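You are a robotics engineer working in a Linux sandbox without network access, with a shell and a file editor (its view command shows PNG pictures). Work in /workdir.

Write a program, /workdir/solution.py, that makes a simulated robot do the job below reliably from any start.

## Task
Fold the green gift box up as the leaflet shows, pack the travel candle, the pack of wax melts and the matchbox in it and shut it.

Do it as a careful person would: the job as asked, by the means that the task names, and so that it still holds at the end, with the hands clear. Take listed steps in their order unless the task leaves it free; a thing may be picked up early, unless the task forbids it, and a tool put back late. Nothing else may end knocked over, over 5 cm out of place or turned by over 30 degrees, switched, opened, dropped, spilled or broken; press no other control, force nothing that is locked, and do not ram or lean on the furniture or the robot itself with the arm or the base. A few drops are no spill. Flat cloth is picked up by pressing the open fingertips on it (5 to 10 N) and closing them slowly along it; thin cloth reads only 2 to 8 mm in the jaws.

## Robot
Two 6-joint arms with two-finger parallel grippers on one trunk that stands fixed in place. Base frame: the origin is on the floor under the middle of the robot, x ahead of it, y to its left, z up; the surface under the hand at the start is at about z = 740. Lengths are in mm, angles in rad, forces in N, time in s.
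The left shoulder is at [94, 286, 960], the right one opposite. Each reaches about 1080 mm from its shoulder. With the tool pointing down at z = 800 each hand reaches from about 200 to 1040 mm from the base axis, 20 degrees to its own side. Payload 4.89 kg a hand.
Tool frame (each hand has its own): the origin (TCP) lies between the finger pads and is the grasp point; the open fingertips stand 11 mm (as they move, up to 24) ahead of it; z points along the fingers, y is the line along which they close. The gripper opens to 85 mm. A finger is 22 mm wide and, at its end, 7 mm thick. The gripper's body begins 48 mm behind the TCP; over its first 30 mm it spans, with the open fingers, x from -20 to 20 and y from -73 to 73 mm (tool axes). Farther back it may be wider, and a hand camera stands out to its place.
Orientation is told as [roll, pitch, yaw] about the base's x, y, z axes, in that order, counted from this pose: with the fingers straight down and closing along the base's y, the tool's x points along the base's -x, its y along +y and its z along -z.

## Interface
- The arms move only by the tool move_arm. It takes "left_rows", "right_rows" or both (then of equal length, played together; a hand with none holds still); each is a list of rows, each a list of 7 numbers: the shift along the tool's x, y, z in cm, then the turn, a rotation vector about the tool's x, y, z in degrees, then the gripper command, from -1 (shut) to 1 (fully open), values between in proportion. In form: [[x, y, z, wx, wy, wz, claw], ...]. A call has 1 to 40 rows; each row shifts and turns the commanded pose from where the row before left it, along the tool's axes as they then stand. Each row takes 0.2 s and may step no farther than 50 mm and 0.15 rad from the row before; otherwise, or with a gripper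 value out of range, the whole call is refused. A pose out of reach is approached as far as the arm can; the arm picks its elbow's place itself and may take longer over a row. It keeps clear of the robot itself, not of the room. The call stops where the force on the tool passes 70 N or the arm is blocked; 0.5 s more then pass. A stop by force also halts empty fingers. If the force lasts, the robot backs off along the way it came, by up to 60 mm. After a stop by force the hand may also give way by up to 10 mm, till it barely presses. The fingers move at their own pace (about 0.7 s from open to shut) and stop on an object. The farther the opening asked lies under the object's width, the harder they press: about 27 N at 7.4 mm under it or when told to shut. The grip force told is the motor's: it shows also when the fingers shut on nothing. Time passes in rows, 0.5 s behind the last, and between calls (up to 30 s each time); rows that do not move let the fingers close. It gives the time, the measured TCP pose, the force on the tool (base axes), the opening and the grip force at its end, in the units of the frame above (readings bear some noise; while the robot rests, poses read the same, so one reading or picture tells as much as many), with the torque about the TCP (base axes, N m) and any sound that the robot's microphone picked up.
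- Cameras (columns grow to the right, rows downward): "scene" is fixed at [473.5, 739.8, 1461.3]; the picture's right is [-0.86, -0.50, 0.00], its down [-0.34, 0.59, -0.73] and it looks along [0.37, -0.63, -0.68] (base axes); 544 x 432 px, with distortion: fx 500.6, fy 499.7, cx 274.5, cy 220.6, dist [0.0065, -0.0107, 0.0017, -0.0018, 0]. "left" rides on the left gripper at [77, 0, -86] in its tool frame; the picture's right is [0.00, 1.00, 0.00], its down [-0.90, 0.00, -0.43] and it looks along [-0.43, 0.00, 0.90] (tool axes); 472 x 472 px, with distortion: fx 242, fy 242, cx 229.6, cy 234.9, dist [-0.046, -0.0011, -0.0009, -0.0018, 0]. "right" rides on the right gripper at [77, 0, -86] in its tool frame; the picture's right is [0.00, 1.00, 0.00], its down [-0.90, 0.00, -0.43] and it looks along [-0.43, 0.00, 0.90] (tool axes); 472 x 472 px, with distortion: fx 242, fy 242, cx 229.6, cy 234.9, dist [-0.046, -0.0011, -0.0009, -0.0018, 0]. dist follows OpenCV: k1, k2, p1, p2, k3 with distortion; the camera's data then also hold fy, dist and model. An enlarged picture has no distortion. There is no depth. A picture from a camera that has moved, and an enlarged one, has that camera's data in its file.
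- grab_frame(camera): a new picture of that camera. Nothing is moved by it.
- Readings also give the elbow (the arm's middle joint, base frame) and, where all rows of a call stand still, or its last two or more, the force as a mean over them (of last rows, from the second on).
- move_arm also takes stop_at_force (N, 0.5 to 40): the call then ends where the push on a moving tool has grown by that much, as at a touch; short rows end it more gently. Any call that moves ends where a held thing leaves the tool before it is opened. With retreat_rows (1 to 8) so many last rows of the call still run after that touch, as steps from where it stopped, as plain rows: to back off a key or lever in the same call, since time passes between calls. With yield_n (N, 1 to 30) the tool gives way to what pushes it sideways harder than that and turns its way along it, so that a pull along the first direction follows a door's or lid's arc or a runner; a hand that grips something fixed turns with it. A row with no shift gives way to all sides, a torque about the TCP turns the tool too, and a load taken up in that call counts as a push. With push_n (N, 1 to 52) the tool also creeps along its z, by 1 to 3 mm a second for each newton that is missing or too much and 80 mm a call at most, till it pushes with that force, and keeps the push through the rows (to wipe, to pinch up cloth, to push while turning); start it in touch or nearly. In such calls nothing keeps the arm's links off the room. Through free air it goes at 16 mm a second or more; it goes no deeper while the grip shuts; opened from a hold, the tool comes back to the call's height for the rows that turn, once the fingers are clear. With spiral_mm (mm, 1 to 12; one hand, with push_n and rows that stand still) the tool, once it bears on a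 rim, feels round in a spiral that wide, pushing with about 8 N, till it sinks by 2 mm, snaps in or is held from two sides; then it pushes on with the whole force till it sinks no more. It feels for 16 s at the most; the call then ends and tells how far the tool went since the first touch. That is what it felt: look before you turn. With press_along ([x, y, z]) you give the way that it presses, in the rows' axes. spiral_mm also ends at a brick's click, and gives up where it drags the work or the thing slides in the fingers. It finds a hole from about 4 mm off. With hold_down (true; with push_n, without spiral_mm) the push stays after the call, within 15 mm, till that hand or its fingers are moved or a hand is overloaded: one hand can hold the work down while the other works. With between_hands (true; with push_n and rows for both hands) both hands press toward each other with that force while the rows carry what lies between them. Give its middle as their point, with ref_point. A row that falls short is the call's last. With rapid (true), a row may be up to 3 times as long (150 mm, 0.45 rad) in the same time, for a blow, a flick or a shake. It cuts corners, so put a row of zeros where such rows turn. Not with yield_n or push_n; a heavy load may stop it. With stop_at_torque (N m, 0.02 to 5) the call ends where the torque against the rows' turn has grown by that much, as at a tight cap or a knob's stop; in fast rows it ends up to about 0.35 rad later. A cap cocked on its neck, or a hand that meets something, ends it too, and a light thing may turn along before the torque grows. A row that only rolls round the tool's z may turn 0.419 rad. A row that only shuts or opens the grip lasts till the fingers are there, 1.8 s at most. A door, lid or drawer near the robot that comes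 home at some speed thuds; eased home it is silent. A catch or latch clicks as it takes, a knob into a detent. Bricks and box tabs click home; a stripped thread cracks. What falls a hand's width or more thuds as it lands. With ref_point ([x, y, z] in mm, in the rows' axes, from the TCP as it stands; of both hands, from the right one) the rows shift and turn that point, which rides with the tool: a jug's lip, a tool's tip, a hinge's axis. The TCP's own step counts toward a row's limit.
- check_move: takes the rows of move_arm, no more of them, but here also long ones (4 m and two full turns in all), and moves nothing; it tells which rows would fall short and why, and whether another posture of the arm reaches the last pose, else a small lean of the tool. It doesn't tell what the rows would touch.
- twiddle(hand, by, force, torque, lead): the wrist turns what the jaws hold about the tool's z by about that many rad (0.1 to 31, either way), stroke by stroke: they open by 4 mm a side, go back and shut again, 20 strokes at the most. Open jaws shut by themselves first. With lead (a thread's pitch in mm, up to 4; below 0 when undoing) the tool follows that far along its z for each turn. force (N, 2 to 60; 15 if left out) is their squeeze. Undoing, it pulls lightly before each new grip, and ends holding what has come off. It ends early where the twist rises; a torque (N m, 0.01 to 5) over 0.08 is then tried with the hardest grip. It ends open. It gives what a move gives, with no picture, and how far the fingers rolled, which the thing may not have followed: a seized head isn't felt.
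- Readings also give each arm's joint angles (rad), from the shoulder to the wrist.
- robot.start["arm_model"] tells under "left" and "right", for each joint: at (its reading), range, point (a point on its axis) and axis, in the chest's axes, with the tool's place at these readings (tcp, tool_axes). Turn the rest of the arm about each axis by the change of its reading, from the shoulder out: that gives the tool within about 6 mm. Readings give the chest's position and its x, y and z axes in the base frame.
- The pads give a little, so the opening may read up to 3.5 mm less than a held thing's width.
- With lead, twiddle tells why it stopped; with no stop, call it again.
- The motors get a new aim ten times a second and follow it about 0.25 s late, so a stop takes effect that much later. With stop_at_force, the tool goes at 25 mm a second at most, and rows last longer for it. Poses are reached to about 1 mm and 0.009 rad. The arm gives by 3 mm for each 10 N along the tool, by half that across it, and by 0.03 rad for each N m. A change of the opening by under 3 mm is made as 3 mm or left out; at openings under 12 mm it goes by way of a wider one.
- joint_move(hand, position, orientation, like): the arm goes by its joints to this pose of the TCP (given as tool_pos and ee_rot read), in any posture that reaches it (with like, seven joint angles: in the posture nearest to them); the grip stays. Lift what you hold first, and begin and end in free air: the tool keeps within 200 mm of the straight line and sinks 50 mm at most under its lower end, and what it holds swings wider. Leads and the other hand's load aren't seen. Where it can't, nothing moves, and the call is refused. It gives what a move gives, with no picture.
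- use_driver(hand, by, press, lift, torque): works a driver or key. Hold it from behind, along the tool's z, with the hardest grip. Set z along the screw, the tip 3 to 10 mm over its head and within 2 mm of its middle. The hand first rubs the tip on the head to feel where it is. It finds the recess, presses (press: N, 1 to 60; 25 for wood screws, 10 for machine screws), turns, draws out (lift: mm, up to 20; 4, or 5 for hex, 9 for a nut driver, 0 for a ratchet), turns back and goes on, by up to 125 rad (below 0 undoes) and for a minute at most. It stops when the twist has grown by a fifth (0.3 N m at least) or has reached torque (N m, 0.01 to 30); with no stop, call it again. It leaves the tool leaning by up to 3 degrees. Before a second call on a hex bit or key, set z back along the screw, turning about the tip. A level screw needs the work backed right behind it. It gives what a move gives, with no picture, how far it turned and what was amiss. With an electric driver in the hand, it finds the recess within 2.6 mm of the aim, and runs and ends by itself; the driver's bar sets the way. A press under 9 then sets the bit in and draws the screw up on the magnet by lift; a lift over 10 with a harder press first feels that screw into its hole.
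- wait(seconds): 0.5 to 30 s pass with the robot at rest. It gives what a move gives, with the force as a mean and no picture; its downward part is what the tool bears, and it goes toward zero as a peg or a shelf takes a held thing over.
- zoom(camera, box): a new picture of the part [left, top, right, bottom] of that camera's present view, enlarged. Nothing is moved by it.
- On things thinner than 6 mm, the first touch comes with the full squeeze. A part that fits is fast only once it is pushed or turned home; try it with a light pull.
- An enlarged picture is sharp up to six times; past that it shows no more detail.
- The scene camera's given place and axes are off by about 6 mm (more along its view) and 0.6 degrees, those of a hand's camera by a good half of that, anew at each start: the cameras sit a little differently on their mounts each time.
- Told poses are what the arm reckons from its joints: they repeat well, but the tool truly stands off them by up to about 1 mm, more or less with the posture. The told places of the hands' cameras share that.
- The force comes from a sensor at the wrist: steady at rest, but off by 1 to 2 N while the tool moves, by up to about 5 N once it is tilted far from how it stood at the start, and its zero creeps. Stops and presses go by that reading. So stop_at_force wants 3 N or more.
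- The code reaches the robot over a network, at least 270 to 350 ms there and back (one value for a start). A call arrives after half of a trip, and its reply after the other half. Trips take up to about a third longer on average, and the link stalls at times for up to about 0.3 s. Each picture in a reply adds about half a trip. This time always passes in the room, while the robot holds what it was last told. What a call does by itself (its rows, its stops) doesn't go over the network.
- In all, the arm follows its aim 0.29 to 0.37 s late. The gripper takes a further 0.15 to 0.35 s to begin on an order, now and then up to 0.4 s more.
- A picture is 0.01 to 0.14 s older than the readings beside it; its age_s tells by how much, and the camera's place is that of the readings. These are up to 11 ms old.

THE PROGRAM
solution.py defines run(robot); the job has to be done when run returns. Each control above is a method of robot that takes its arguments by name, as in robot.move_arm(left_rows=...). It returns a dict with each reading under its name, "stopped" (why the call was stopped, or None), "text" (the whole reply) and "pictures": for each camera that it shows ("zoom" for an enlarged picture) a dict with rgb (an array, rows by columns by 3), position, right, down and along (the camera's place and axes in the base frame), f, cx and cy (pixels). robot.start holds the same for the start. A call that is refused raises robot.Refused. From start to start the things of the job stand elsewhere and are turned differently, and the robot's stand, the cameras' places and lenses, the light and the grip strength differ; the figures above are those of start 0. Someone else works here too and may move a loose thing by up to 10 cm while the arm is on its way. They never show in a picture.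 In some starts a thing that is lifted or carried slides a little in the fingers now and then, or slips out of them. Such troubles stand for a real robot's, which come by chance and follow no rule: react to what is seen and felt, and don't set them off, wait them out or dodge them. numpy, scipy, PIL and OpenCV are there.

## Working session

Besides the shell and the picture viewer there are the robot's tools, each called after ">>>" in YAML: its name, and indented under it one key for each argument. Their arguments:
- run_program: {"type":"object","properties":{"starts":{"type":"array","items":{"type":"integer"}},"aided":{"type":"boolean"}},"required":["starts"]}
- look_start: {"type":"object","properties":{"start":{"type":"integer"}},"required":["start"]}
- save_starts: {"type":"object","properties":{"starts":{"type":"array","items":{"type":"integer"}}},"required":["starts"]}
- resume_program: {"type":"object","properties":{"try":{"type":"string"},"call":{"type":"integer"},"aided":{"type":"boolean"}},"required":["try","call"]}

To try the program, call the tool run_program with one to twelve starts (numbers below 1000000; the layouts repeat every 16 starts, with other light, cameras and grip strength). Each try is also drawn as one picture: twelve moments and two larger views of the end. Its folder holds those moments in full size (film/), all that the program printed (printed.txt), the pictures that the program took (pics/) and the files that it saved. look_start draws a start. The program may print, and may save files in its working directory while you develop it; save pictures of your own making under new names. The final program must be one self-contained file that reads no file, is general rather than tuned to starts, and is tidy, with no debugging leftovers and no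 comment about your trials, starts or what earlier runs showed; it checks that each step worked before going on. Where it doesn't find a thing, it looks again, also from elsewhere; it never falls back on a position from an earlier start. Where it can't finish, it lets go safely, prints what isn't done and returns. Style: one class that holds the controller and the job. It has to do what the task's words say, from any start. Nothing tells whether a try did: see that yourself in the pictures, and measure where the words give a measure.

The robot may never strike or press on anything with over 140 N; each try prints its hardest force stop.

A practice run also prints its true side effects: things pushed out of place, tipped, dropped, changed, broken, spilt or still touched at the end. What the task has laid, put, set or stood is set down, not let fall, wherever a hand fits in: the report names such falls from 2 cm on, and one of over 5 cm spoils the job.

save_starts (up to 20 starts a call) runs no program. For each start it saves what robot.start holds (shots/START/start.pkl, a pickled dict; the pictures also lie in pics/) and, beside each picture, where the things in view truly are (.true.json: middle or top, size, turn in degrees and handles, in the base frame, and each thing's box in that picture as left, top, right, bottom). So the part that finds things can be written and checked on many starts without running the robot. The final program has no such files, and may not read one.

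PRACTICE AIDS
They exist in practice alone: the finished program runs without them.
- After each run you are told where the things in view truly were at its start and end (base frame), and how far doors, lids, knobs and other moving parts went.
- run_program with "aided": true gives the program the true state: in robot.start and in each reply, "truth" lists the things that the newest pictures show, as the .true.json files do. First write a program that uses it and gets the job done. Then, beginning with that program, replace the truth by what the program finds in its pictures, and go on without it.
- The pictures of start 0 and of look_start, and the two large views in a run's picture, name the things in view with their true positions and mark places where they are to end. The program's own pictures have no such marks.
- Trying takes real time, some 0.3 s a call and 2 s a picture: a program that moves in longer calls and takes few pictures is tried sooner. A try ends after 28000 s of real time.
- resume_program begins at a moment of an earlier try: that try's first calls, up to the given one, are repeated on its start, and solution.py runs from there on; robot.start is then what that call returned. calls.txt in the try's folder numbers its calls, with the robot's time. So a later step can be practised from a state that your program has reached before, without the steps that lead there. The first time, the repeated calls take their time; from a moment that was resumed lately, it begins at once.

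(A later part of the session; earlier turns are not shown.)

View /tmp/a.png

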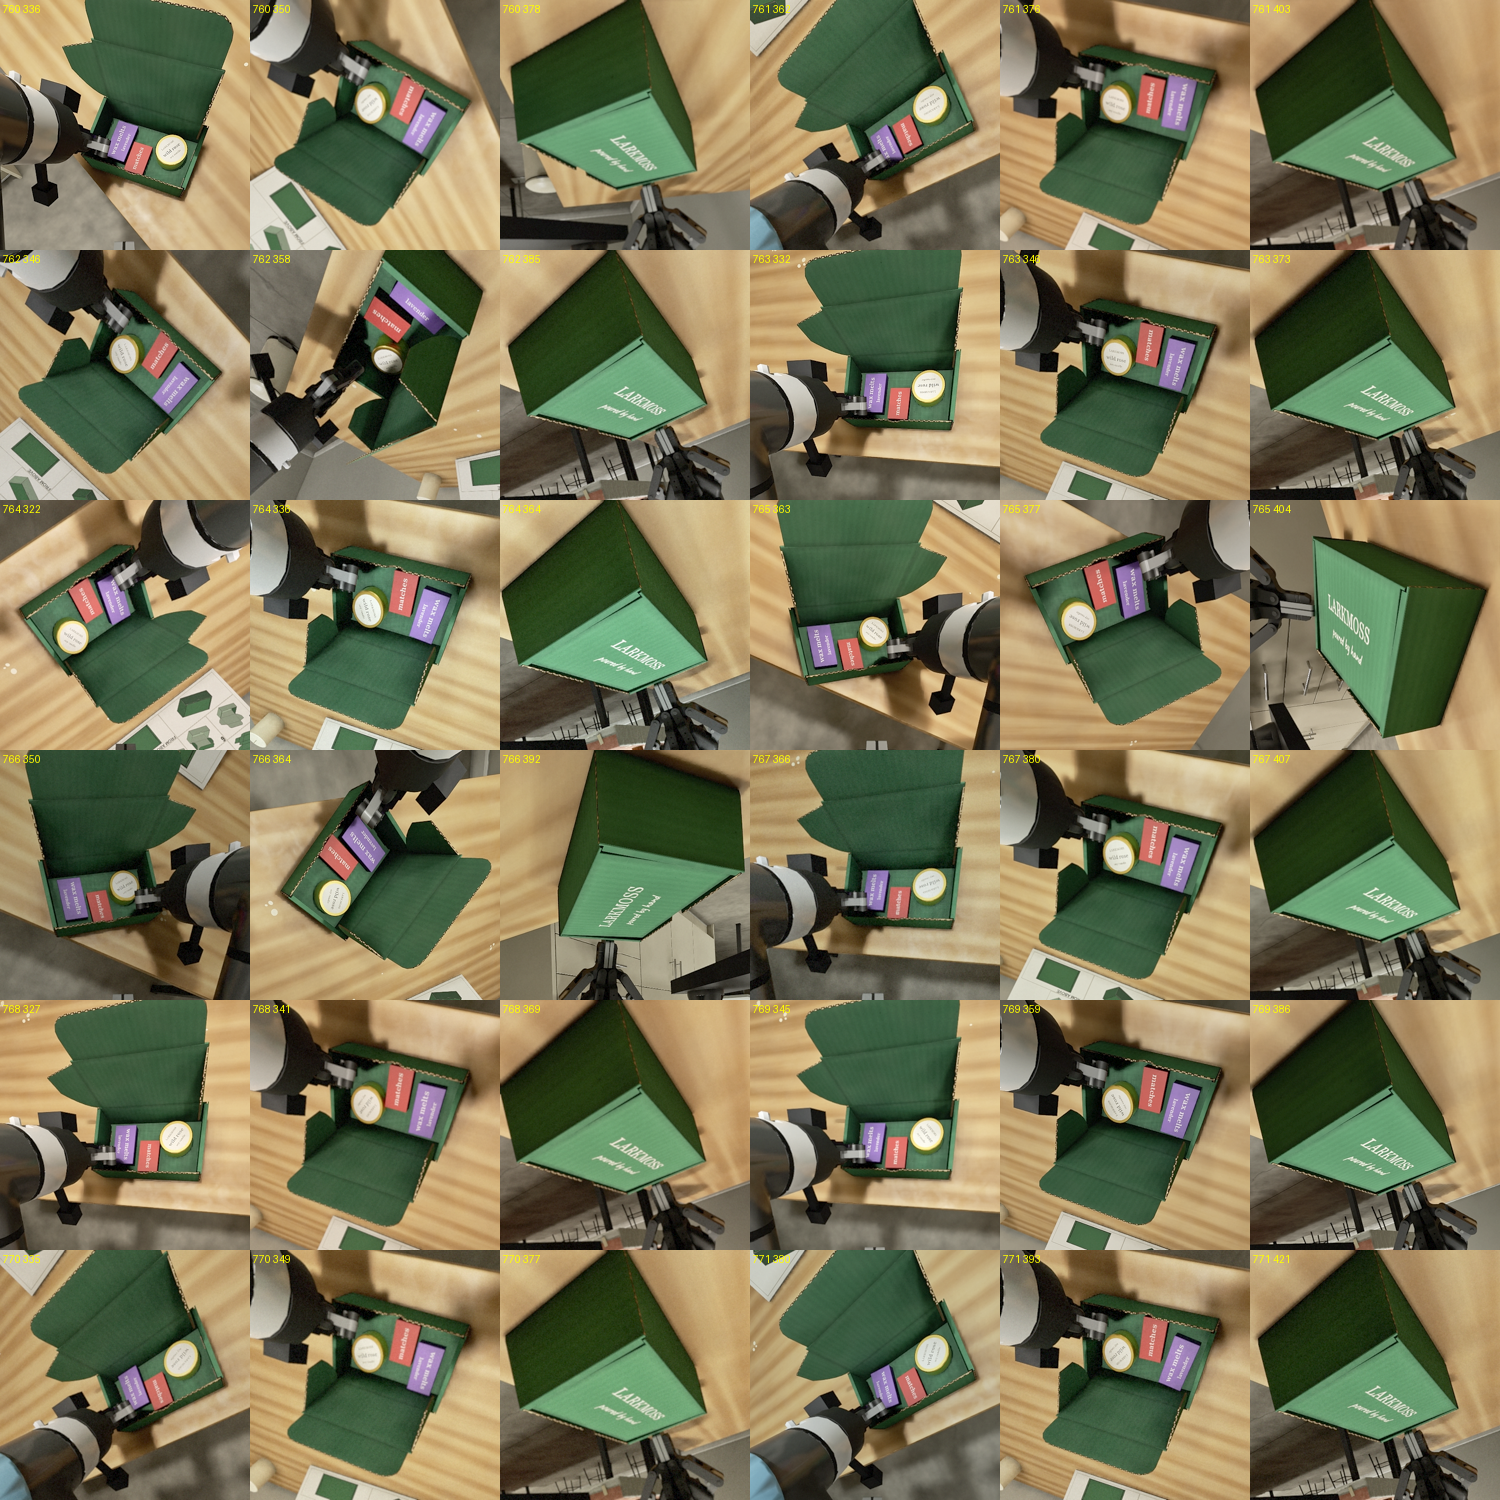

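>>> run_program:
  starts: [756,757,758,759,772,773,774,775,776,781,782,785]

```text
start 756: the program ran to its end; ended at 939 s after 320 calls; force stops 0; side effects: none; picture: runs/090_start756/film.png
truly, at the start (base frame, mm): green gift box middle [759.0, 210.0, 741.0], turned -83.0 degrees; travel candle middle [677.0, 501.0, 753.0], turned 105.0 degrees; green gift box inside top [763.0, 210.0, 742.0], turned -83.0 degrees; pack of wax melts middle [948.0, -70.0, 749.0], turned 45.0 degrees; matchbox middle [711.0, -110.0, 748.0], turned 26.0 degrees; green gift box left front ear middle [664.0, 311.0, 741.0], turned to -0.0 degrees (shut 90.0, open 0.0); green gift box left inner wall middle [736.0, 393.0, 741.0], turned to 0.0 degrees (shut 90.0, open 0.0); green gift box left wall top middle [740.0, 362.0, 741.0], turned to 0.0 degrees (shut 90.0, open 0.0); green gift box right front ear middle [691.0, 89.0, 741.0], turned to -0.0 degrees (shut 90.0, open 0.0); green gift box left outer wall middle [744.0, 330.0, 741.0], turned to -0.0 degrees (shut 90.0, open 0.0); green gift box front wall middle [676.0, 200.0, 741.0], turned to 0.0 degrees (shut 90.0, open 0.0); green gift box right inner wall middle [781.0, 26.0, 741.0], turned to 0.0 degrees (shut 90.0, open 0.0); green gift box right wall top middle [778.0, 58.0, 741.0], turned to 0.0 degrees (shut 90.0, open 0.0); green gift box right outer wall middle [774.0, 90.0, 741.0], turned to -0.0 degrees (shut 90.0, open 0.0); green gift box left back ear middle [826.0, 331.0, 741.0], turned to 0.0 degrees (shut 90.0, open 0.0)
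truly, at the end (base frame, mm): green gift box middle [694.0, 197.0, 741.0], turned -90.0 degrees; travel candle middle [710.0, 150.0, 755.0], turned 69.0 degrees; green gift box inside top [698.0, 197.0, 742.0], turned -90.0 degrees; pack of wax melts middle [701.0, 248.0, 751.0], turned 2.0 degrees; matchbox middle [680.0, 200.0, 750.0], turned 2.0 degrees; green gift box right wall top middle [694.0, 108.0, 801.0], turned to 88.4 degrees (shut 90.0, open 0.0); green gift box right front ear middle [663.0, 108.0, 770.0], turned to 89.9 degrees (shut 90.0, open 0.0); green gift box right outer wall middle [694.0, 106.0, 771.0], turned to 89.6 degrees (shut 90.0, open 0.0); green gift box right lid wing middle [693.0, 115.0, 777.0], turned to 91.4 degrees (shut 90.0, open 0.0); green gift box right inner wall middle [694.0, 111.0, 772.0], turned to 91.9 degrees (shut 90.0, open 0.0); green gift box lid middle [694.0, 197.0, 799.0], turned to 91.0 degrees (shut 90.0, open 0.0); green gift box front wall middle [640.0, 197.0, 771.0], turned to 89.2 degrees (shut 90.0, open 0.0); green gift box tuck flap middle [642.0, 197.0, 770.0], turned to 88.6 degrees (shut 90.0, open 0.0); green gift box back wall middle [747.0, 197.0, 771.0], turned to 91.2 degrees (shut 90.0, open 0.0); green gift box left wall top middle [694.0, 286.0, 801.0], turned to 89.1 degrees (shut 90.0, open 0.0); green gift box left back ear middle [723.0, 285.0, 769.0], turned to 89.5 degrees (shut 90.0, open 0.0)
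truly, parts that move: green gift box left front ear turns from 90 (shut) to 0 (open) degrees: -0 at the start, -1.3 to 154.8 on the way, 89.5 at the end; green gift box left inner wall turns from 90 (shut) to 0 (open) degrees: 0 at the start, 0 to 98.2 on the way, 91 at the end; green gift box left wall top turns from 90 (shut) to 0 (open) degrees: 0 at the start, 0 to 99.2 on the way, 89.1 at the end; green gift box right front ear turns from 90 (shut) to 0 (open) degrees: -0 at the start, -4.1 to 155.6 on the way, 89.9 at the end; green gift box left outer wall turns from 90 (shut) to 0 (open) degrees: -0 at the start, -1.3 to 90.5 on the way, 89.6 at the end; green gift box front wall turns from 90 (shut) to 0 (open) degrees: 0 at the start, -15.5 to 141.4 on the way, 89.2 at the end; green gift box right inner wall turns from 90 (shut) to 0 (open) degrees: 0 at the start, 0 to 106.1 on the way, 91.9 at the end; green gift box right wall top turns from 90 (shut) to 0 (open) degrees: 0 at the start, 0 to 102.4 on the way, 88.4 at the end
The box is folded, packed and shut.

start 757: the program ran to its end; ended at 916 s after 323 calls; force stops 0; side effects: none; picture: runs/090_start757/film.png
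truly, at the start (base frame, mm): green gift box middle [749.0, 281.0, 741.0], turned -94.0 degrees; travel candle middle [907.0, 508.0, 753.0], turned 93.0 degrees; green gift box inside top [753.0, 280.0, 742.0], turned -94.0 degrees; pack of wax melts middle [716.0, -69.0, 749.0], turned -159.0 degrees; matchbox middle [705.0, -183.0, 748.0], turned 72.0 degrees; green gift box left front ear middle [675.0, 398.0, 741.0], turned to -0.0 degrees (shut 90.0, open 0.0); green gift box front wall middle [666.0, 286.0, 741.0], turned to 0.0 degrees (shut 90.0, open 0.0); green gift box left outer wall middle [757.0, 401.0, 741.0], turned to -0.0 degrees (shut 90.0, open 0.0); green gift box left wall top middle [759.0, 434.0, 741.0], turned to 0.0 degrees (shut 90.0, open 0.0); green gift box left inner wall middle [761.0, 465.0, 741.0], turned to 0.0 degrees (shut 90.0, open 0.0); green gift box right front ear middle [660.0, 175.0, 741.0], turned to -0.0 degrees (shut 90.0, open 0.0); green gift box left back ear middle [838.0, 387.0, 741.0], turned to 0.0 degrees (shut 90.0, open 0.0); green gift box right outer wall middle [741.0, 160.0, 741.0], turned to -0.0 degrees (shut 90.0, open 0.0); green gift box back wall middle [832.0, 275.0, 741.0], turned to -0.0 degrees (shut 90.0, open 0.0); green gift box right inner wall middle [736.0, 96.0, 741.0], turned to 0.0 degrees (shut 90.0, open 0.0); green gift box right wall top middle [739.0, 128.0, 741.0], turned to 0.0 degrees (shut 90.0, open 0.0)
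truly, at the end (base frame, mm): green gift box middle [688.0, 197.0, 741.0], turned -91.0 degrees; travel candle middle [703.0, 151.0, 755.0], turned 89.0 degrees; green gift box inside top [692.0, 197.0, 742.0], turned -91.0 degrees; pack of wax melts middle [696.0, 250.0, 751.0], turned 177.0 degrees; green gift box right wall top middle [687.0, 109.0, 801.0], turned to 88.0 degrees (shut 90.0, open 0.0); green gift box right front ear middle [657.0, 109.0, 770.0], turned to 89.7 degrees (shut 90.0, open 0.0); green gift box right outer wall middle [687.0, 106.0, 771.0], turned to 89.6 degrees (shut 90.0, open 0.0); green gift box right lid wing middle [687.0, 115.0, 777.0], turned to 90.9 degrees (shut 90.0, open 0.0); green gift box right inner wall middle [687.0, 111.0, 772.0], turned to 92.3 degrees (shut 90.0, open 0.0); green gift box lid middle [688.0, 197.0, 799.0], turned to 91.0 degrees (shut 90.0, open 0.0); green gift box front wall middle [634.0, 198.0, 771.0], turned to 89.3 degrees (shut 90.0, open 0.0); green gift box tuck flap middle [636.0, 198.0, 770.0], turned to 88.6 degrees (shut 90.0, open 0.0); green gift box back wall middle [741.0, 197.0, 771.0], turned to 91.1 degrees (shut 90.0, open 0.0); green gift box left wall top middle [689.0, 286.0, 801.0], turned to 88.9 degrees (shut 90.0, open 0.0); green gift box left back ear middle [719.0, 286.0, 769.0], turned to 89.5 degrees (shut 90.0, open 0.0); green gift box left outer wall middle [689.0, 288.0, 771.0], turned to 89.6 degrees (shut 90.0, open 0.0)
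truly, parts that move: green gift box left front ear turns from 90 (shut) to 0 (open) degrees: -0 at the start, -1.3 to 154.9 on the way, 89.5 at the end; green gift box front wall turns from 90 (shut) to 0 (open) degrees: 0 at the start, -15.6 to 141.1 on the way, 89.3 at the end; green gift box left outer wall turns from 90 (shut) to 0 (open) degrees: -0 at the start, -0.5 to 90.4 on the way, 89.6 at the end; green gift box left wall top turns from 90 (shut) to 0 (open) degrees: 0 at the start, 0 to 103.4 on the way, 88.9 at the end; green gift box left inner wall turns from 90 (shut) to 0 (open) degrees: 0 at the start, 0 to 105.6 on the way, 91.3 at the end; green gift box right front ear turns from 90 (shut) to 0 (open) degrees: -0 at the start, -3.9 to 156.4 on the way, 89.7 at the end; green gift box left back ear turns from 90 (shut) to 0 (open) degrees: 0 at the start, 0 to 162 on the way, 89.5 at the end; green gift box right outer wall turns from 90 (shut) to 0 (open) degrees: -0 at the start, -0.4 to 90.4 on the way, 89.6 at the end
The box is folded, packed and shut.

start 758: the program ran to its end; ended at 983 s after 341 calls; force stops 0; side effects: none; picture: runs/090_start758/film.png
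truly, at the start (base frame, mm): green gift box middle [744.0, 217.0, 741.0], turned -105.0 degrees; travel candle middle [986.0, 442.0, 753.0], turned -69.0 degrees; green gift box inside top [748.0, 216.0, 742.0], turned -105.0 degrees; pack of wax melts middle [1007.0, -22.0, 749.0], turned 54.0 degrees; matchbox middle [962.0, -208.0, 748.0], turned 145.0 degrees; green gift box left front ear middle [693.0, 346.0, 741.0], turned to -0.0 degrees (shut 90.0, open 0.0); green gift box left wall top middle [783.0, 365.0, 741.0], turned to 0.0 degrees (shut 90.0, open 0.0); green gift box left inner wall middle [791.0, 396.0, 741.0], turned to 0.0 degrees (shut 90.0, open 0.0); green gift box left outer wall middle [775.0, 334.0, 741.0], turned to -0.0 degrees (shut 90.0, open 0.0); green gift box front wall middle [664.0, 238.0, 741.0], turned to 0.0 degrees (shut 90.0, open 0.0); green gift box left back ear middle [852.0, 305.0, 741.0], turned to 0.0 degrees (shut 90.0, open 0.0); green gift box right front ear middle [637.0, 129.0, 741.0], turned to -0.0 degrees (shut 90.0, open 0.0); green gift box back wall middle [825.0, 196.0, 741.0], turned to -0.0 degrees (shut 90.0, open 0.0); green gift box right inner wall middle [698.0, 38.0, 741.0], turned to 0.0 degrees (shut 90.0, open 0.0); green gift box right wall top middle [706.0, 69.0, 741.0], turned to 0.0 degrees (shut 90.0, open 0.0); green gift box right outer wall middle [714.0, 100.0, 741.0], turned to -0.0 degrees (shut 90.0, open 0.0)
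truly, at the end (base frame, mm): green gift box middle [744.0, 205.0, 741.0], turned -91.0 degrees; travel candle middle [757.0, 158.0, 755.0], turned -82.0 degrees; green gift box inside top [748.0, 205.0, 742.0], turned -91.0 degrees; green gift box right wall top middle [743.0, 116.0, 801.0], turned to 88.7 degrees (shut 90.0, open 0.0); green gift box right front ear middle [713.0, 117.0, 770.0], turned to 89.9 degrees (shut 90.0, open 0.0); green gift box right outer wall middle [743.0, 114.0, 771.0], turned to 89.6 degrees (shut 90.0, open 0.0); green gift box right lid wing middle [743.0, 123.0, 777.0], turned to 91.0 degrees (shut 90.0, open 0.0); green gift box right inner wall middle [743.0, 118.0, 772.0], turned to 91.6 degrees (shut 90.0, open 0.0); green gift box right back ear middle [772.0, 116.0, 769.0], turned to 90.0 degrees (shut 90.0, open 0.0); green gift box lid middle [744.0, 205.0, 799.0], turned to 91.0 degrees (shut 90.0, open 0.0); green gift box front wall middle [690.0, 206.0, 771.0], turned to 89.3 degrees (shut 90.0, open 0.0); green gift box tuck flap middle [692.0, 206.0, 770.0], turned to 88.6 degrees (shut 90.0, open 0.0); green gift box left wall top middle [746.0, 294.0, 801.0], turned to 89.1 degrees (shut 90.0, open 0.0); green gift box left back ear middle [775.0, 293.0, 769.0], turned to 89.5 degrees (shut 90.0, open 0.0); green gift box back wall middle [797.0, 204.0, 771.0], turned to 91.1 degrees (shut 90.0, open 0.0); green gift box left outer wall middle [746.0, 296.0, 771.0], turned to 89.6 degrees (shut 90.0, open 0.0)
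truly, parts that move: green gift box left front ear turns from 90 (shut) to 0 (open) degrees: -0 at the start, -3.7 to 155.7 on the way, 89.5 at the end; green gift box left wall top turns from 90 (shut) to 0 (open) degrees: 0 at the start, 0 to 100.5 on the way, 89.1 at the end; green gift box left inner wall turns from 90 (shut) to 0 (open) degrees: 0 at the start, 0 to 105.8 on the way, 91.1 at the end; green gift box left outer wall turns from 90 (shut) to 0 (open) degrees: -0 at the start, -0 to 90.3 on the way, 89.6 at the end; green gift box front wall turns from 90 (shut) to 0 (open) degrees: 0 at the start, -16.2 to 141 on the way, 89.3 at the end; green gift box left back ear turns from 90 (shut) to 0 (open) degrees: 0 at the start, -1.2 to 161 on the way, 89.5 at the end; green gift box right front ear turns from 90 (shut) to 0 (open) degrees: -0 at the start, -1.3 to 156.5 on the way, 89.9 at the end; green gift box back wall turns from 90 (shut) to 0 (open) degrees: -0 at the start, -0.4 to 138.3 on the way, 91.1 at the end
The box is folded, packed and shut.

start 759: the program ran to its end; ended at 942 s after 333 calls; force stops 0; side effects: none; picture: runs/090_start759/film.png
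truly, at the start (base frame, mm): green gift box middle [780.0, 54.0, 741.0], turned -71.0 degrees; travel candle middle [743.0, 371.0, 753.0], turned 78.0 degrees; green gift box inside top [784.0, 56.0, 742.0], turned -71.0 degrees; pack of wax melts middle [989.0, -210.0, 749.0], turned -33.0 degrees; matchbox middle [722.0, -204.0, 748.0], turned -7.0 degrees; green gift box left inner wall middle [721.0, 230.0, 741.0], turned to 0.0 degrees (shut 90.0, open 0.0); green gift box left wall top middle [731.0, 200.0, 741.0], turned to 0.0 degrees (shut 90.0, open 0.0); green gift box right front ear middle [738.0, -78.0, 741.0], turned to -0.0 degrees (shut 90.0, open 0.0); green gift box left front ear middle [667.0, 135.0, 741.0], turned to -0.0 degrees (shut 90.0, open 0.0); green gift box left outer wall middle [741.0, 169.0, 741.0], turned to -0.0 degrees (shut 90.0, open 0.0); green gift box right inner wall middle [839.0, -121.0, 741.0], turned to 0.0 degrees (shut 90.0, open 0.0); green gift box right wall top middle [828.0, -91.0, 741.0], turned to 0.0 degrees (shut 90.0, open 0.0); green gift box right outer wall middle [818.0, -60.0, 741.0], turned to -0.0 degrees (shut 90.0, open 0.0); green gift box left back ear middle [822.0, 186.0, 741.0], turned to 0.0 degrees (shut 90.0, open 0.0); green gift box front wall middle [701.0, 28.0, 741.0], turned to 0.0 degrees (shut 90.0, open 0.0)
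truly, at the end (base frame, mm): green gift box middle [693.0, 56.0, 741.0], turned -90.0 degrees; travel candle middle [708.0, 8.0, 755.0], turned -51.0 degrees; green gift box inside top [697.0, 56.0, 742.0], turned -90.0 degrees; pack of wax melts middle [697.0, 107.0, 751.0], turned -2.0 degrees; matchbox middle [678.0, 60.0, 750.0], turned -1.0 degrees; green gift box right wall top middle [693.0, -33.0, 801.0], turned to 88.6 degrees (shut 90.0, open 0.0); green gift box right front ear middle [663.0, -32.0, 770.0], turned to 89.8 degrees (shut 90.0, open 0.0); green gift box right outer wall middle [693.0, -35.0, 771.0], turned to 89.6 degrees (shut 90.0, open 0.0); green gift box right lid wing middle [693.0, -26.0, 777.0], turned to 91.7 degrees (shut 90.0, open 0.0); green gift box right inner wall middle [693.0, -30.0, 772.0], turned to 91.7 degrees (shut 90.0, open 0.0); green gift box right back ear middle [722.0, -33.0, 769.0], turned to 90.0 degrees (shut 90.0, open 0.0); green gift box lid middle [693.0, 56.0, 799.0], turned to 91.1 degrees (shut 90.0, open 0.0); green gift box front wall middle [640.0, 56.0, 771.0], turned to 89.4 degrees (shut 90.0, open 0.0); green gift box tuck flap middle [642.0, 56.0, 770.0], turned to 88.4 degrees (shut 90.0, open 0.0); green gift box back wall middle [746.0, 56.0, 771.0], turned to 91.0 degrees (shut 90.0, open 0.0); green gift box left wall top middle [694.0, 145.0, 801.0], turned to 88.5 degrees (shut 90.0, open 0.0)
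truly, parts that move: green gift box left inner wall turns from 90 (shut) to 0 (open) degrees: 0 at the start, 0 to 106.5 on the way, 91.6 at the end; green gift box left wall top turns from 90 (shut) to 0 (open) degrees: 0 at the start, 0 to 96.8 on the way, 88.5 at the end; green gift box right front ear turns from 90 (shut) to 0 (open) degrees: -0 at the start, -4.5 to 154 on the way, 89.8 at the end; green gift box left front ear turns from 90 (shut) to 0 (open) degrees: -0 at the start, -1.3 to 155.8 on the way, 89.5 at the end; green gift box left outer wall turns from 90 (shut) to 0 (open) degrees: -0 at the start, -0.5 to 90.8 on the way, 89.6 at the end; green gift box right inner wall turns from 90 (shut) to 0 (open) degrees: 0 at the start, 0 to 103.5 on the way, 91.7 at the end; green gift box right wall top turns from 90 (shut) to 0 (open) degrees: 0 at the start, 0 to 102.2 on the way, 88.6 at the end; green gift box right outer wall turns from 90 (shut) to 0 (open) degrees: -0 at the start, -0.7 to 90.5 on the way, 89.6 at the end
The box is folded, packed and shut.

start 772: the program ran to its end; ended at 966 s after 336 calls; force stops 0; side effects: none; picture: runs/090_start772/film.png
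truly, at the start (base frame, mm): green gift box middle [759.0, 210.0, 741.0], turned -83.0 degrees; travel candle middle [677.0, 501.0, 753.0], turned 105.0 degrees; green gift box inside top [763.0, 210.0, 742.0], turned -83.0 degrees; pack of wax melts middle [948.0, -70.0, 749.0], turned 45.0 degrees; matchbox middle [711.0, -110.0, 748.0], turned 26.0 degrees; green gift box left front ear middle [664.0, 311.0, 741.0], turned to -0.0 degrees (shut 90.0, open 0.0); green gift box left inner wall middle [736.0, 393.0, 741.0], turned to 0.0 degrees (shut 90.0, open 0.0); green gift box front wall middle [676.0, 200.0, 741.0], turned to 0.0 degrees (shut 90.0, open 0.0); green gift box right front ear middle [691.0, 89.0, 741.0], turned to -0.0 degrees (shut 90.0, open 0.0); green gift box left wall top middle [740.0, 362.0, 741.0], turned to 0.0 degrees (shut 90.0, open 0.0); green gift box right inner wall middle [781.0, 26.0, 741.0], turned to 0.0 degrees (shut 90.0, open 0.0); green gift box left outer wall middle [744.0, 330.0, 741.0], turned to -0.0 degrees (shut 90.0, open 0.0); green gift box right wall top middle [778.0, 58.0, 741.0], turned to 0.0 degrees (shut 90.0, open 0.0); green gift box right outer wall middle [774.0, 90.0, 741.0], turned to -0.0 degrees (shut 90.0, open 0.0); green gift box left back ear middle [826.0, 331.0, 741.0], turned to 0.0 degrees (shut 90.0, open 0.0)
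truly, at the end (base frame, mm): green gift box middle [697.0, 190.0, 741.0], turned -90.0 degrees; travel candle middle [710.0, 143.0, 755.0], turned 3.0 degrees; matchbox middle [681.0, 193.0, 750.0], turned -1.0 degrees; green gift box right wall top middle [696.0, 101.0, 801.0], turned to 88.7 degrees (shut 90.0, open 0.0); green gift box right front ear middle [666.0, 102.0, 770.0], turned to 89.9 degrees (shut 90.0, open 0.0); green gift box right outer wall middle [696.0, 99.0, 771.0], turned to 89.6 degrees (shut 90.0, open 0.0); green gift box right lid wing middle [696.0, 108.0, 777.0], turned to 90.6 degrees (shut 90.0, open 0.0); green gift box right inner wall middle [696.0, 104.0, 772.0], turned to 91.6 degrees (shut 90.0, open 0.0); green gift box lid middle [697.0, 190.0, 799.0], turned to 91.0 degrees (shut 90.0, open 0.0); green gift box front wall middle [643.0, 190.0, 771.0], turned to 89.3 degrees (shut 90.0, open 0.0); green gift box tuck flap middle [645.0, 190.0, 770.0], turned to 88.6 degrees (shut 90.0, open 0.0); green gift box back wall middle [749.0, 190.0, 771.0], turned to 91.1 degrees (shut 90.0, open 0.0); green gift box left wall top middle [697.0, 279.0, 801.0], turned to 88.7 degrees (shut 90.0, open 0.0); green gift box left back ear middle [726.0, 278.0, 769.0], turned to 89.5 degrees (shut 90.0, open 0.0); green gift box left outer wall middle [697.0, 281.0, 771.0], turned to 89.6 degrees (shut 90.0, open 0.0); green gift box left inner wall middle [697.0, 276.0, 772.0], turned to 91.4 degrees (shut 90.0, open 0.0)
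truly, parts that move: green gift box left front ear turns from 90 (shut) to 0 (open) degrees: -0 at the start, -1.3 to 155.5 on the way, 89.5 at the end; green gift box left inner wall turns from 90 (shut) to 0 (open) degrees: 0 at the start, 0 to 96 on the way, 91.4 at the end; green gift box front wall turns from 90 (shut) to 0 (open) degrees: 0 at the start, -16.3 to 142.2 on the way, 89.3 at the end; green gift box right front ear turns from 90 (shut) to 0 (open) degrees: -0 at the start, -5.1 to 155.8 on the way, 89.9 at the end; green gift box left wall top turns from 90 (shut) to 0 (open) degrees: 0 at the start, 0 to 101 on the way, 88.7 at the end; green gift box right inner wall turns from 90 (shut) to 0 (open) degrees: 0 at the start, 0 to 104.6 on the way, 91.6 at the end; green gift box left outer wall turns from 90 (shut) to 0 (open) degrees: -0 at the start, -1.4 to 90.6 on the way, 89.6 at the end; green gift box right wall top turns from 90 (shut) to 0 (open) degrees: 0 at the start, 0 to 102.7 on the way, 88.7 at the end
The pack of wax melts has slipped from the left hand.
The box is folded, packed and shut.

start 773: the program ran to its end; ended at 917 s after 308 calls; force stops 0; side effects: none; picture: runs/090_start773/film.png
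truly, at the start (base frame, mm): green gift box middle [749.0, 281.0, 741.0], turned -94.0 degrees; travel candle middle [907.0, 508.0, 753.0], turned 93.0 degrees; green gift box inside top [753.0, 280.0, 742.0], turned -94.0 degrees; pack of wax melts middle [716.0, -69.0, 749.0], turned -159.0 degrees; matchbox middle [705.0, -183.0, 748.0], turned 72.0 degrees; green gift box left front ear middle [675.0, 398.0, 741.0], turned to -0.0 degrees (shut 90.0, open 0.0); green gift box front wall middle [666.0, 286.0, 741.0], turned to 0.0 degrees (shut 90.0, open 0.0); green gift box left outer wall middle [757.0, 401.0, 741.0], turned to -0.0 degrees (shut 90.0, open 0.0); green gift box left wall top middle [759.0, 434.0, 741.0], turned to 0.0 degrees (shut 90.0, open 0.0); green gift box left inner wall middle [761.0, 465.0, 741.0], turned to 0.0 degrees (shut 90.0, open 0.0); green gift box left back ear middle [838.0, 387.0, 741.0], turned to 0.0 degrees (shut 90.0, open 0.0); green gift box right front ear middle [660.0, 175.0, 741.0], turned to -0.0 degrees (shut 90.0, open 0.0); green gift box back wall middle [832.0, 275.0, 741.0], turned to -0.0 degrees (shut 90.0, open 0.0); green gift box right inner wall middle [736.0, 96.0, 741.0], turned to 0.0 degrees (shut 90.0, open 0.0); green gift box right outer wall middle [741.0, 160.0, 741.0], turned to -0.0 degrees (shut 90.0, open 0.0); green gift box right wall top middle [739.0, 128.0, 741.0], turned to 0.0 degrees (shut 90.0, open 0.0)
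truly, at the end (base frame, mm): green gift box middle [697.0, 224.0, 741.0], turned -90.0 degrees; travel candle middle [712.0, 180.0, 755.0], turned 91.0 degrees; green gift box inside top [701.0, 224.0, 742.0], turned -90.0 degrees; pack of wax melts middle [703.0, 273.0, 751.0], turned 180.0 degrees; green gift box right wall top middle [697.0, 136.0, 801.0], turned to 89.1 degrees (shut 90.0, open 0.0); green gift box right front ear middle [666.0, 136.0, 770.0], turned to 89.8 degrees (shut 90.0, open 0.0); green gift box right outer wall middle [697.0, 133.0, 771.0], turned to 89.6 degrees (shut 90.0, open 0.0); green gift box right lid wing middle [696.0, 143.0, 777.0], turned to 92.1 degrees (shut 90.0, open 0.0); green gift box right inner wall middle [697.0, 138.0, 772.0], turned to 91.2 degrees (shut 90.0, open 0.0); green gift box right back ear middle [726.0, 136.0, 769.0], turned to 89.8 degrees (shut 90.0, open 0.0); green gift box lid middle [697.0, 224.0, 799.0], turned to 91.0 degrees (shut 90.0, open 0.0); green gift box front wall middle [643.0, 225.0, 771.0], turned to 89.3 degrees (shut 90.0, open 0.0); green gift box tuck flap middle [645.0, 225.0, 770.0], turned to 88.6 degrees (shut 90.0, open 0.0); green gift box back wall middle [750.0, 224.0, 771.0], turned to 91.1 degrees (shut 90.0, open 0.0); pillar candle middle [1160.0, 700.0, 800.0], turned 180.0 degrees; green gift box left wall top middle [697.0, 313.0, 801.0], turned to 89.5 degrees (shut 90.0, open 0.0)
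truly, parts that move: green gift box left front ear turns from 90 (shut) to 0 (open) degrees: -0 at the start, -1.3 to 154.7 on the way, 89.5 at the end; green gift box front wall turns from 90 (shut) to 0 (open) degrees: 0 at the start, -16.7 to 140.7 on the way, 89.3 at the end; green gift box left outer wall turns from 90 (shut) to 0 (open) degrees: -0 at the start, -0.5 to 90.6 on the way, 89.6 at the end; green gift box left wall top turns from 90 (shut) to 0 (open) degrees: 0 at the start, 0 to 95 on the way, 89.5 at the end; green gift box left inner wall turns from 90 (shut) to 0 (open) degrees: 0 at the start, 0 to 106.6 on the way, 90.6 at the end; green gift box left back ear turns from 90 (shut) to 0 (open) degrees: 0 at the start, 0 to 162.4 on the way, 89.5 at the end; green gift box right front ear turns from 90 (shut) to 0 (open) degrees: -0 at the start, -3.4 to 156.7 on the way, 89.8 at the end; green gift box back wall turns from 90 (shut) to 0 (open) degrees: -0 at the start, -0.6 to 138.2 on the way, 91.1 at the end
The box is folded, packed and shut.

start 774: the program ran to its end; ended at 960 s after 336 calls; force stops 0; side effects: none; picture: runs/090_start774/film.png
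truly, at the start (base frame, mm): green gift box middle [744.0, 217.0, 741.0], turned -105.0 degrees; travel candle middle [986.0, 442.0, 753.0], turned -69.0 degrees; green gift box inside top [748.0, 216.0, 742.0], turned -105.0 degrees; pack of wax melts middle [1007.0, -22.0, 749.0], turned 54.0 degrees; matchbox middle [962.0, -208.0, 748.0], turned 145.0 degrees; green gift box left front ear middle [693.0, 346.0, 741.0], turned to -0.0 degrees (shut 90.0, open 0.0); green gift box left wall top middle [783.0, 365.0, 741.0], turned to 0.0 degrees (shut 90.0, open 0.0); green gift box left outer wall middle [775.0, 334.0, 741.0], turned to -0.0 degrees (shut 90.0, open 0.0); green gift box left inner wall middle [791.0, 396.0, 741.0], turned to 0.0 degrees (shut 90.0, open 0.0); green gift box right inner wall middle [698.0, 38.0, 741.0], turned to 0.0 degrees (shut 90.0, open 0.0); green gift box front wall middle [664.0, 238.0, 741.0], turned to 0.0 degrees (shut 90.0, open 0.0); green gift box right wall top middle [706.0, 69.0, 741.0], turned to 0.0 degrees (shut 90.0, open 0.0); green gift box left back ear middle [852.0, 305.0, 741.0], turned to 0.0 degrees (shut 90.0, open 0.0); green gift box right front ear middle [637.0, 129.0, 741.0], turned to -0.0 degrees (shut 90.0, open 0.0); green gift box right outer wall middle [714.0, 100.0, 741.0], turned to -0.0 degrees (shut 90.0, open 0.0); green gift box back wall middle [825.0, 196.0, 741.0], turned to -0.0 degrees (shut 90.0, open 0.0)
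truly, at the end (base frame, mm): green gift box middle [741.0, 168.0, 741.0], turned -91.0 degrees; travel candle middle [756.0, 120.0, 755.0], turned -78.0 degrees; green gift box inside top [745.0, 167.0, 742.0], turned -91.0 degrees; pack of wax melts middle [750.0, 219.0, 751.0], turned 176.0 degrees; matchbox middle [727.0, 171.0, 750.0], turned 179.0 degrees; green gift box right wall top middle [740.0, 79.0, 801.0], turned to 89.4 degrees (shut 90.0, open 0.0); green gift box right front ear middle [710.0, 79.0, 770.0], turned to 89.8 degrees (shut 90.0, open 0.0); green gift box right outer wall middle [740.0, 77.0, 771.0], turned to 89.6 degrees (shut 90.0, open 0.0); green gift box right lid wing middle [740.0, 85.0, 777.0], turned to 91.0 degrees (shut 90.0, open 0.0); green gift box right inner wall middle [740.0, 81.0, 772.0], turned to 90.9 degrees (shut 90.0, open 0.0); green gift box right back ear middle [770.0, 79.0, 769.0], turned to 89.8 degrees (shut 90.0, open 0.0); green gift box lid middle [741.0, 168.0, 799.0], turned to 91.0 degrees (shut 90.0, open 0.0); green gift box front wall middle [687.0, 168.0, 771.0], turned to 89.4 degrees (shut 90.0, open 0.0); green gift box tuck flap middle [689.0, 168.0, 770.0], turned to 88.5 degrees (shut 90.0, open 0.0); green gift box back wall middle [794.0, 167.0, 771.0], turned to 91.0 degrees (shut 90.0, open 0.0); green gift box left wall top middle [742.0, 256.0, 801.0], turned to 89.2 degrees (shut 90.0, open 0.0)
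truly, parts that move: green gift box left front ear turns from 90 (shut) to 0 (open) degrees: -0 at the start, -1.3 to 155.3 on the way, 89.5 at the end; green gift box left wall top turns from 90 (shut) to 0 (open) degrees: 0 at the start, 0 to 101.7 on the way, 89.2 at the end; green gift box left outer wall turns from 90 (shut) to 0 (open) degrees: -0 at the start, -0.2 to 90.3 on the way, 89.6 at the end; green gift box left inner wall turns from 90 (shut) to 0 (open) degrees: 0 at the start, 0 to 106.4 on the way, 91 at the end; green gift box right inner wall turns from 90 (shut) to 0 (open) degrees: 0 at the start, 0 to 106.8 on the way, 90.9 at the end; green gift box front wall turns from 90 (shut) to 0 (open) degrees: 0 at the start, -15.4 to 142 on the way, 89.4 at the end; green gift box right wall top turns from 90 (shut) to 0 (open) degrees: 0 at the start, 0 to 102.7 on the way, 89.4 at the end; green gift box left back ear turns from 90 (shut) to 0 (open) degrees: 0 at the start, 0 to 161.1 on the way, 89.5 at the end
The box is folded, packed and shut.

start 775: the program ran to its end; ended at 988 s after 347 calls; force stops 0; side effects: none; picture: runs/090_start775/film.png
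truly, at the start (base frame, mm): green gift box middle [780.0, 54.0, 741.0], turned -71.0 degrees; travel candle middle [743.0, 371.0, 753.0], turned 78.0 degrees; green gift box inside top [784.0, 56.0, 742.0], turned -71.0 degrees; pack of wax melts middle [989.0, -210.0, 749.0], turned -33.0 degrees; matchbox middle [722.0, -204.0, 748.0], turned -7.0 degrees; green gift box right front ear middle [738.0, -78.0, 741.0], turned to -0.0 degrees (shut 90.0, open 0.0); green gift box right inner wall middle [839.0, -121.0, 741.0], turned to 0.0 degrees (shut 90.0, open 0.0); green gift box left front ear middle [667.0, 135.0, 741.0], turned to -0.0 degrees (shut 90.0, open 0.0); green gift box right wall top middle [828.0, -91.0, 741.0], turned to 0.0 degrees (shut 90.0, open 0.0); green gift box right outer wall middle [818.0, -60.0, 741.0], turned to -0.0 degrees (shut 90.0, open 0.0); green gift box left inner wall middle [721.0, 230.0, 741.0], turned to 0.0 degrees (shut 90.0, open 0.0); green gift box left wall top middle [731.0, 200.0, 741.0], turned to 0.0 degrees (shut 90.0, open 0.0); green gift box left outer wall middle [741.0, 169.0, 741.0], turned to -0.0 degrees (shut 90.0, open 0.0); green gift box front wall middle [701.0, 28.0, 741.0], turned to 0.0 degrees (shut 90.0, open 0.0); green gift box right back ear middle [893.0, -26.0, 741.0], turned to 0.0 degrees (shut 90.0, open 0.0); green gift box left back ear middle [822.0, 186.0, 741.0], turned to 0.0 degrees (shut 90.0, open 0.0)
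truly, at the end (base frame, mm): green gift box middle [696.0, 51.0, 741.0], turned -90.0 degrees; travel candle middle [710.0, 2.0, 755.0], turned -49.0 degrees; green gift box inside top [700.0, 51.0, 742.0], turned -90.0 degrees; matchbox middle [687.0, 55.0, 750.0], turned -1.0 degrees; green gift box right wall top middle [696.0, -38.0, 801.0], turned to 89.5 degrees (shut 90.0, open 0.0); green gift box right outer wall middle [696.0, -40.0, 771.0], turned to 89.6 degrees (shut 90.0, open 0.0); green gift box right lid wing middle [695.0, -31.0, 777.0], turned to 91.0 degrees (shut 90.0, open 0.0); green gift box right inner wall middle [696.0, -36.0, 772.0], turned to 90.8 degrees (shut 90.0, open 0.0); green gift box right front ear middle [665.0, -38.0, 770.0], turned to 89.6 degrees (shut 90.0, open 0.0); green gift box lid middle [696.0, 51.0, 799.0], turned to 91.0 degrees (shut 90.0, open 0.0); green gift box back wall middle [749.0, 51.0, 771.0], turned to 91.1 degrees (shut 90.0, open 0.0); green gift box tuck flap middle [644.0, 51.0, 770.0], turned to 88.6 degrees (shut 90.0, open 0.0); green gift box front wall middle [642.0, 51.0, 771.0], turned to 89.3 degrees (shut 90.0, open 0.0); green gift box left wall top middle [696.0, 140.0, 801.0], turned to 88.6 degrees (shut 90.0, open 0.0); green gift box left back ear middle [726.0, 139.0, 769.0], turned to 89.5 degrees (shut 90.0, open 0.0); green gift box left outer wall middle [696.0, 142.0, 771.0], turned to 89.6 degrees (shut 90.0, open 0.0)
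truly, parts that move: green gift box right front ear turns from 90 (shut) to 0 (open) degrees: -0 at the start, -4.3 to 155.8 on the way, 89.6 at the end; green gift box right inner wall turns from 90 (shut) to 0 (open) degrees: 0 at the start, 0 to 95.8 on the way, 90.8 at the end; green gift box left front ear turns from 90 (shut) to 0 (open) degrees: -0 at the start, -1.3 to 155.5 on the way, 89.5 at the end; green gift box right wall top turns from 90 (shut) to 0 (open) degrees: 0 at the start, 0 to 102.1 on the way, 89.5 at the end; green gift box right outer wall turns from 90 (shut) to 0 (open) degrees: -0 at the start, -0.5 to 90.5 on the way, 89.6 at the end; green gift box left inner wall turns from 90 (shut) to 0 (open) degrees: 0 at the start, 0 to 104.2 on the way, 91.4 at the end; green gift box left wall top turns from 90 (shut) to 0 (open) degrees: 0 at the start, 0 to 99.7 on the way, 88.6 at the end; green gift box left outer wall turns from 90 (shut) to 0 (open) degrees: -0 at the start, -0.5 to 90.6 on the way, 89.6 at the end
The box is folded, packed and shut.

start 776: the program ran to its end; ended at 968 s after 328 calls; force stops 0; side effects: none; picture: runs/090_start776/film.png
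truly, at the start (base frame, mm): green gift box middle [754.0, 198.0, 741.0], turned -150.0 degrees; travel candle middle [1022.0, 209.0, 753.0], turned -24.0 degrees; green gift box inside top [756.0, 195.0, 742.0], turned -150.0 degrees; pack of wax melts middle [800.0, -167.0, 749.0], turned -13.0 degrees; matchbox middle [623.0, -9.0, 748.0], turned 17.0 degrees; green gift box right lid wing middle [747.0, 1.0, 741.0], turned to 0.0 degrees (shut 90.0, open 0.0); green gift box right back ear middle [698.0, 71.0, 741.0], turned to 0.0 degrees (shut 90.0, open 0.0); green gift box right inner wall middle [594.0, 105.0, 741.0], turned to 0.0 degrees (shut 90.0, open 0.0); green gift box right wall top middle [621.0, 121.0, 741.0], turned to 0.0 degrees (shut 90.0, open 0.0); green gift box right outer wall middle [649.0, 138.0, 741.0], turned to -0.0 degrees (shut 90.0, open 0.0); green gift box right front ear middle [616.0, 213.0, 741.0], turned to -0.0 degrees (shut 90.0, open 0.0); green gift box front wall middle [712.0, 270.0, 741.0], turned to 0.0 degrees (shut 90.0, open 0.0); green gift box lid middle [837.0, 55.0, 741.0], turned to -0.0 degrees (shut 90.0, open 0.0); green gift box tuck flap middle [877.0, -14.0, 741.0], turned to -0.0 degrees (shut 90.0, open 0.0); green gift box back wall middle [796.0, 126.0, 741.0], turned to -0.0 degrees (shut 90.0, open 0.0); green gift box left front ear middle [809.0, 325.0, 741.0], turned to -0.0 degrees (shut 90.0, open 0.0)
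truly, at the end (base frame, mm): green gift box middle [712.0, 175.0, 741.0], turned -101.0 degrees; travel candle middle [706.0, 137.0, 755.0], turned -43.0 degrees; green gift box inside top [716.0, 174.0, 742.0], turned -101.0 degrees; pack of wax melts middle [728.0, 229.0, 751.0], turned -12.0 degrees; matchbox middle [703.0, 184.0, 750.0], turned 171.0 degrees; green gift box right wall top middle [694.0, 88.0, 801.0], turned to 88.8 degrees (shut 90.0, open 0.0); green gift box right front ear middle [665.0, 94.0, 770.0], turned to 89.9 degrees (shut 90.0, open 0.0); green gift box right outer wall middle [694.0, 86.0, 771.0], turned to 89.6 degrees (shut 90.0, open 0.0); green gift box right lid wing middle [695.0, 95.0, 777.0], turned to 90.7 degrees (shut 90.0, open 0.0); green gift box right inner wall middle [695.0, 91.0, 772.0], turned to 91.5 degrees (shut 90.0, open 0.0); green gift box right back ear middle [723.0, 83.0, 769.0], turned to 89.9 degrees (shut 90.0, open 0.0); green gift box lid middle [712.0, 175.0, 799.0], turned to 91.1 degrees (shut 90.0, open 0.0); green gift box left wall top middle [730.0, 262.0, 801.0], turned to 88.0 degrees (shut 90.0, open 0.0); green gift box front wall middle [659.0, 186.0, 771.0], turned to 89.3 degrees (shut 90.0, open 0.0); green gift box tuck flap middle [661.0, 185.0, 770.0], turned to 88.5 degrees (shut 90.0, open 0.0); green gift box left back ear middle [759.0, 256.0, 769.0], turned to 89.5 degrees (shut 90.0, open 0.0)
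truly, parts that move: green gift box right lid wing turns from 90 (shut) to 0 (open) degrees: 0 at the start, 0 to 153.5 on the way, 90.7 at the end; green gift box right back ear turns from 90 (shut) to 0 (open) degrees: 0 at the start, 0 to 159.4 on the way, 89.9 at the end; green gift box right inner wall turns from 90 (shut) to 0 (open) degrees: 0 at the start, 0 to 102.7 on the way, 91.5 at the end; green gift box right wall top turns from 90 (shut) to 0 (open) degrees: 0 at the start, 0 to 101.7 on the way, 88.8 at the end; green gift box right outer wall turns from 90 (shut) to 0 (open) degrees: -0 at the start, -0.5 to 90.4 on the way, 89.6 at the end; green gift box right front ear turns from 90 (shut) to 0 (open) degrees: -0 at the start, -3.8 to 156 on the way, 89.9 at the end; green gift box front wall turns from 90 (shut) to 0 (open) degrees: 0 at the start, -16.2 to 141 on the way, 89.3 at the end; green gift box lid turns from 90 (shut) to 0 (open) degrees: -0 at the start, -24.3 to 91.1 on the way, 91.1 at the end
The box is folded, packed and shut.

start 781: the program ran to its end; ended at 1007 s after 351 calls; force stops 0; side effects: none; picture: runs/090_start781/film.png
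truly, at the start (base frame, mm): green gift box middle [639.0, -489.0, 741.0], turned -83.0 degrees; travel candle middle [901.0, -233.0, 753.0], turned 76.0 degrees; green gift box inside top [643.0, -489.0, 742.0], turned -83.0 degrees; pack of wax melts middle [407.0, -792.0, 749.0], turned -95.0 degrees; matchbox middle [459.0, -533.0, 748.0], turned 36.0 degrees; green gift box front wall middle [556.0, -499.0, 741.0], turned to 0.0 degrees (shut 90.0, open 0.0); green gift box right front ear middle [570.0, -610.0, 741.0], turned to -0.0 degrees (shut 90.0, open 0.0); green gift box left front ear middle [544.0, -388.0, 741.0], turned to -0.0 degrees (shut 90.0, open 0.0); green gift box left inner wall middle [617.0, -306.0, 741.0], turned to 0.0 degrees (shut 90.0, open 0.0); green gift box right outer wall middle [653.0, -610.0, 741.0], turned to -0.0 degrees (shut 90.0, open 0.0); green gift box left outer wall middle [625.0, -369.0, 741.0], turned to -0.0 degrees (shut 90.0, open 0.0); green gift box right wall top middle [657.0, -642.0, 741.0], turned to 0.0 degrees (shut 90.0, open 0.0); green gift box left wall top middle [621.0, -337.0, 741.0], turned to 0.0 degrees (shut 90.0, open 0.0); green gift box right inner wall middle [660.0, -673.0, 741.0], turned to 0.0 degrees (shut 90.0, open 0.0)
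truly, at the end (base frame, mm): green gift box middle [580.0, -385.0, 741.0], turned -101.0 degrees; travel candle middle [585.0, -433.0, 755.0], turned 139.0 degrees; green gift box inside top [584.0, -386.0, 742.0], turned -101.0 degrees; green gift box left wall top middle [596.0, -298.0, 801.0], turned to 89.3 degrees (shut 90.0, open 0.0); green gift box left outer wall middle [597.0, -295.0, 771.0], turned to 89.6 degrees (shut 90.0, open 0.0); green gift box left lid wing middle [595.0, -304.0, 777.0], turned to 91.4 degrees (shut 90.0, open 0.0); green gift box left inner wall middle [596.0, -300.0, 772.0], turned to 91.0 degrees (shut 90.0, open 0.0); green gift box left front ear middle [566.0, -292.0, 770.0], turned to 89.9 degrees (shut 90.0, open 0.0); green gift box left back ear middle [625.0, -303.0, 769.0], turned to 89.8 degrees (shut 90.0, open 0.0); green gift box lid middle [580.0, -385.0, 799.0], turned to 91.0 degrees (shut 90.0, open 0.0); green gift box front wall middle [527.0, -375.0, 771.0], turned to 89.3 degrees (shut 90.0, open 0.0); green gift box tuck flap middle [529.0, -375.0, 770.0], turned to 88.6 degrees (shut 90.0, open 0.0); green gift box back wall middle [632.0, -395.0, 771.0], turned to 91.1 degrees (shut 90.0, open 0.0); green gift box right wall top middle [564.0, -472.0, 801.0], turned to 88.9 degrees (shut 90.0, open 0.0); green gift box right lid wing middle [565.0, -465.0, 777.0], turned to 91.6 degrees (shut 90.0, open 0.0); green gift box right front ear middle [534.0, -466.0, 770.0], turned to 89.5 degrees (shut 90.0, open 0.0)
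truly, parts that move: green gift box front wall turns from 90 (shut) to 0 (open) degrees: 0 at the start, -15.9 to 140.5 on the way, 89.3 at the end; green gift box right front ear turns from 90 (shut) to 0 (open) degrees: -0 at the start, -3.3 to 156.1 on the way, 89.5 at the end; green gift box left front ear turns from 90 (shut) to 0 (open) degrees: -0 at the start, -1.3 to 155.3 on the way, 89.9 at the end; green gift box left inner wall turns from 90 (shut) to 0 (open) degrees: 0 at the start, 0 to 106.5 on the way, 91 at the end; green gift box right outer wall turns from 90 (shut) to 0 (open) degrees: -0 at the start, -0.4 to 90.5 on the way, 89.6 at the end; green gift box left outer wall turns from 90 (shut) to 0 (open) degrees: -0 at the start, -0 to 90.6 on the way, 89.6 at the end; green gift box right wall top turns from 90 (shut) to 0 (open) degrees: 0 at the start, 0 to 102 on the way, 88.9 at the end; green gift box left wall top turns from 90 (shut) to 0 (open) degrees: 0 at the start, 0 to 95 on the way, 89.3 at the end
The pack of wax melts has slipped from the right hand.
The box is folded, packed and shut.

start 782: the program ran to its end; ended at 1043 s after 355 calls; force stops 0; side effects: none; picture: runs/090_start782/film.png
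truly, at the start (base frame, mm): green gift box middle [760.0, -353.0, 741.0], turned -86.0 degrees; travel candle middle [986.0, -86.0, 753.0], turned -27.0 degrees; green gift box inside top [764.0, -353.0, 742.0], turned -86.0 degrees; pack of wax melts middle [638.0, -646.0, 749.0], turned -127.0 degrees; matchbox middle [565.0, -361.0, 748.0], turned 120.0 degrees; green gift box left front ear middle [670.0, -247.0, 741.0], turned to -0.0 degrees (shut 90.0, open 0.0); green gift box right front ear middle [686.0, -470.0, 741.0], turned to -0.0 degrees (shut 90.0, open 0.0); green gift box left inner wall middle [747.0, -168.0, 741.0], turned to 0.0 degrees (shut 90.0, open 0.0); green gift box front wall middle [677.0, -359.0, 741.0], turned to 0.0 degrees (shut 90.0, open 0.0); green gift box left wall top middle [749.0, -200.0, 741.0], turned to 0.0 degrees (shut 90.0, open 0.0); green gift box left outer wall middle [751.0, -232.0, 741.0], turned to -0.0 degrees (shut 90.0, open 0.0); green gift box right outer wall middle [768.0, -474.0, 741.0], turned to -0.0 degrees (shut 90.0, open 0.0); green gift box right wall top middle [770.0, -506.0, 741.0], turned to 0.0 degrees (shut 90.0, open 0.0); green gift box right inner wall middle [773.0, -538.0, 741.0], turned to 0.0 degrees (shut 90.0, open 0.0)
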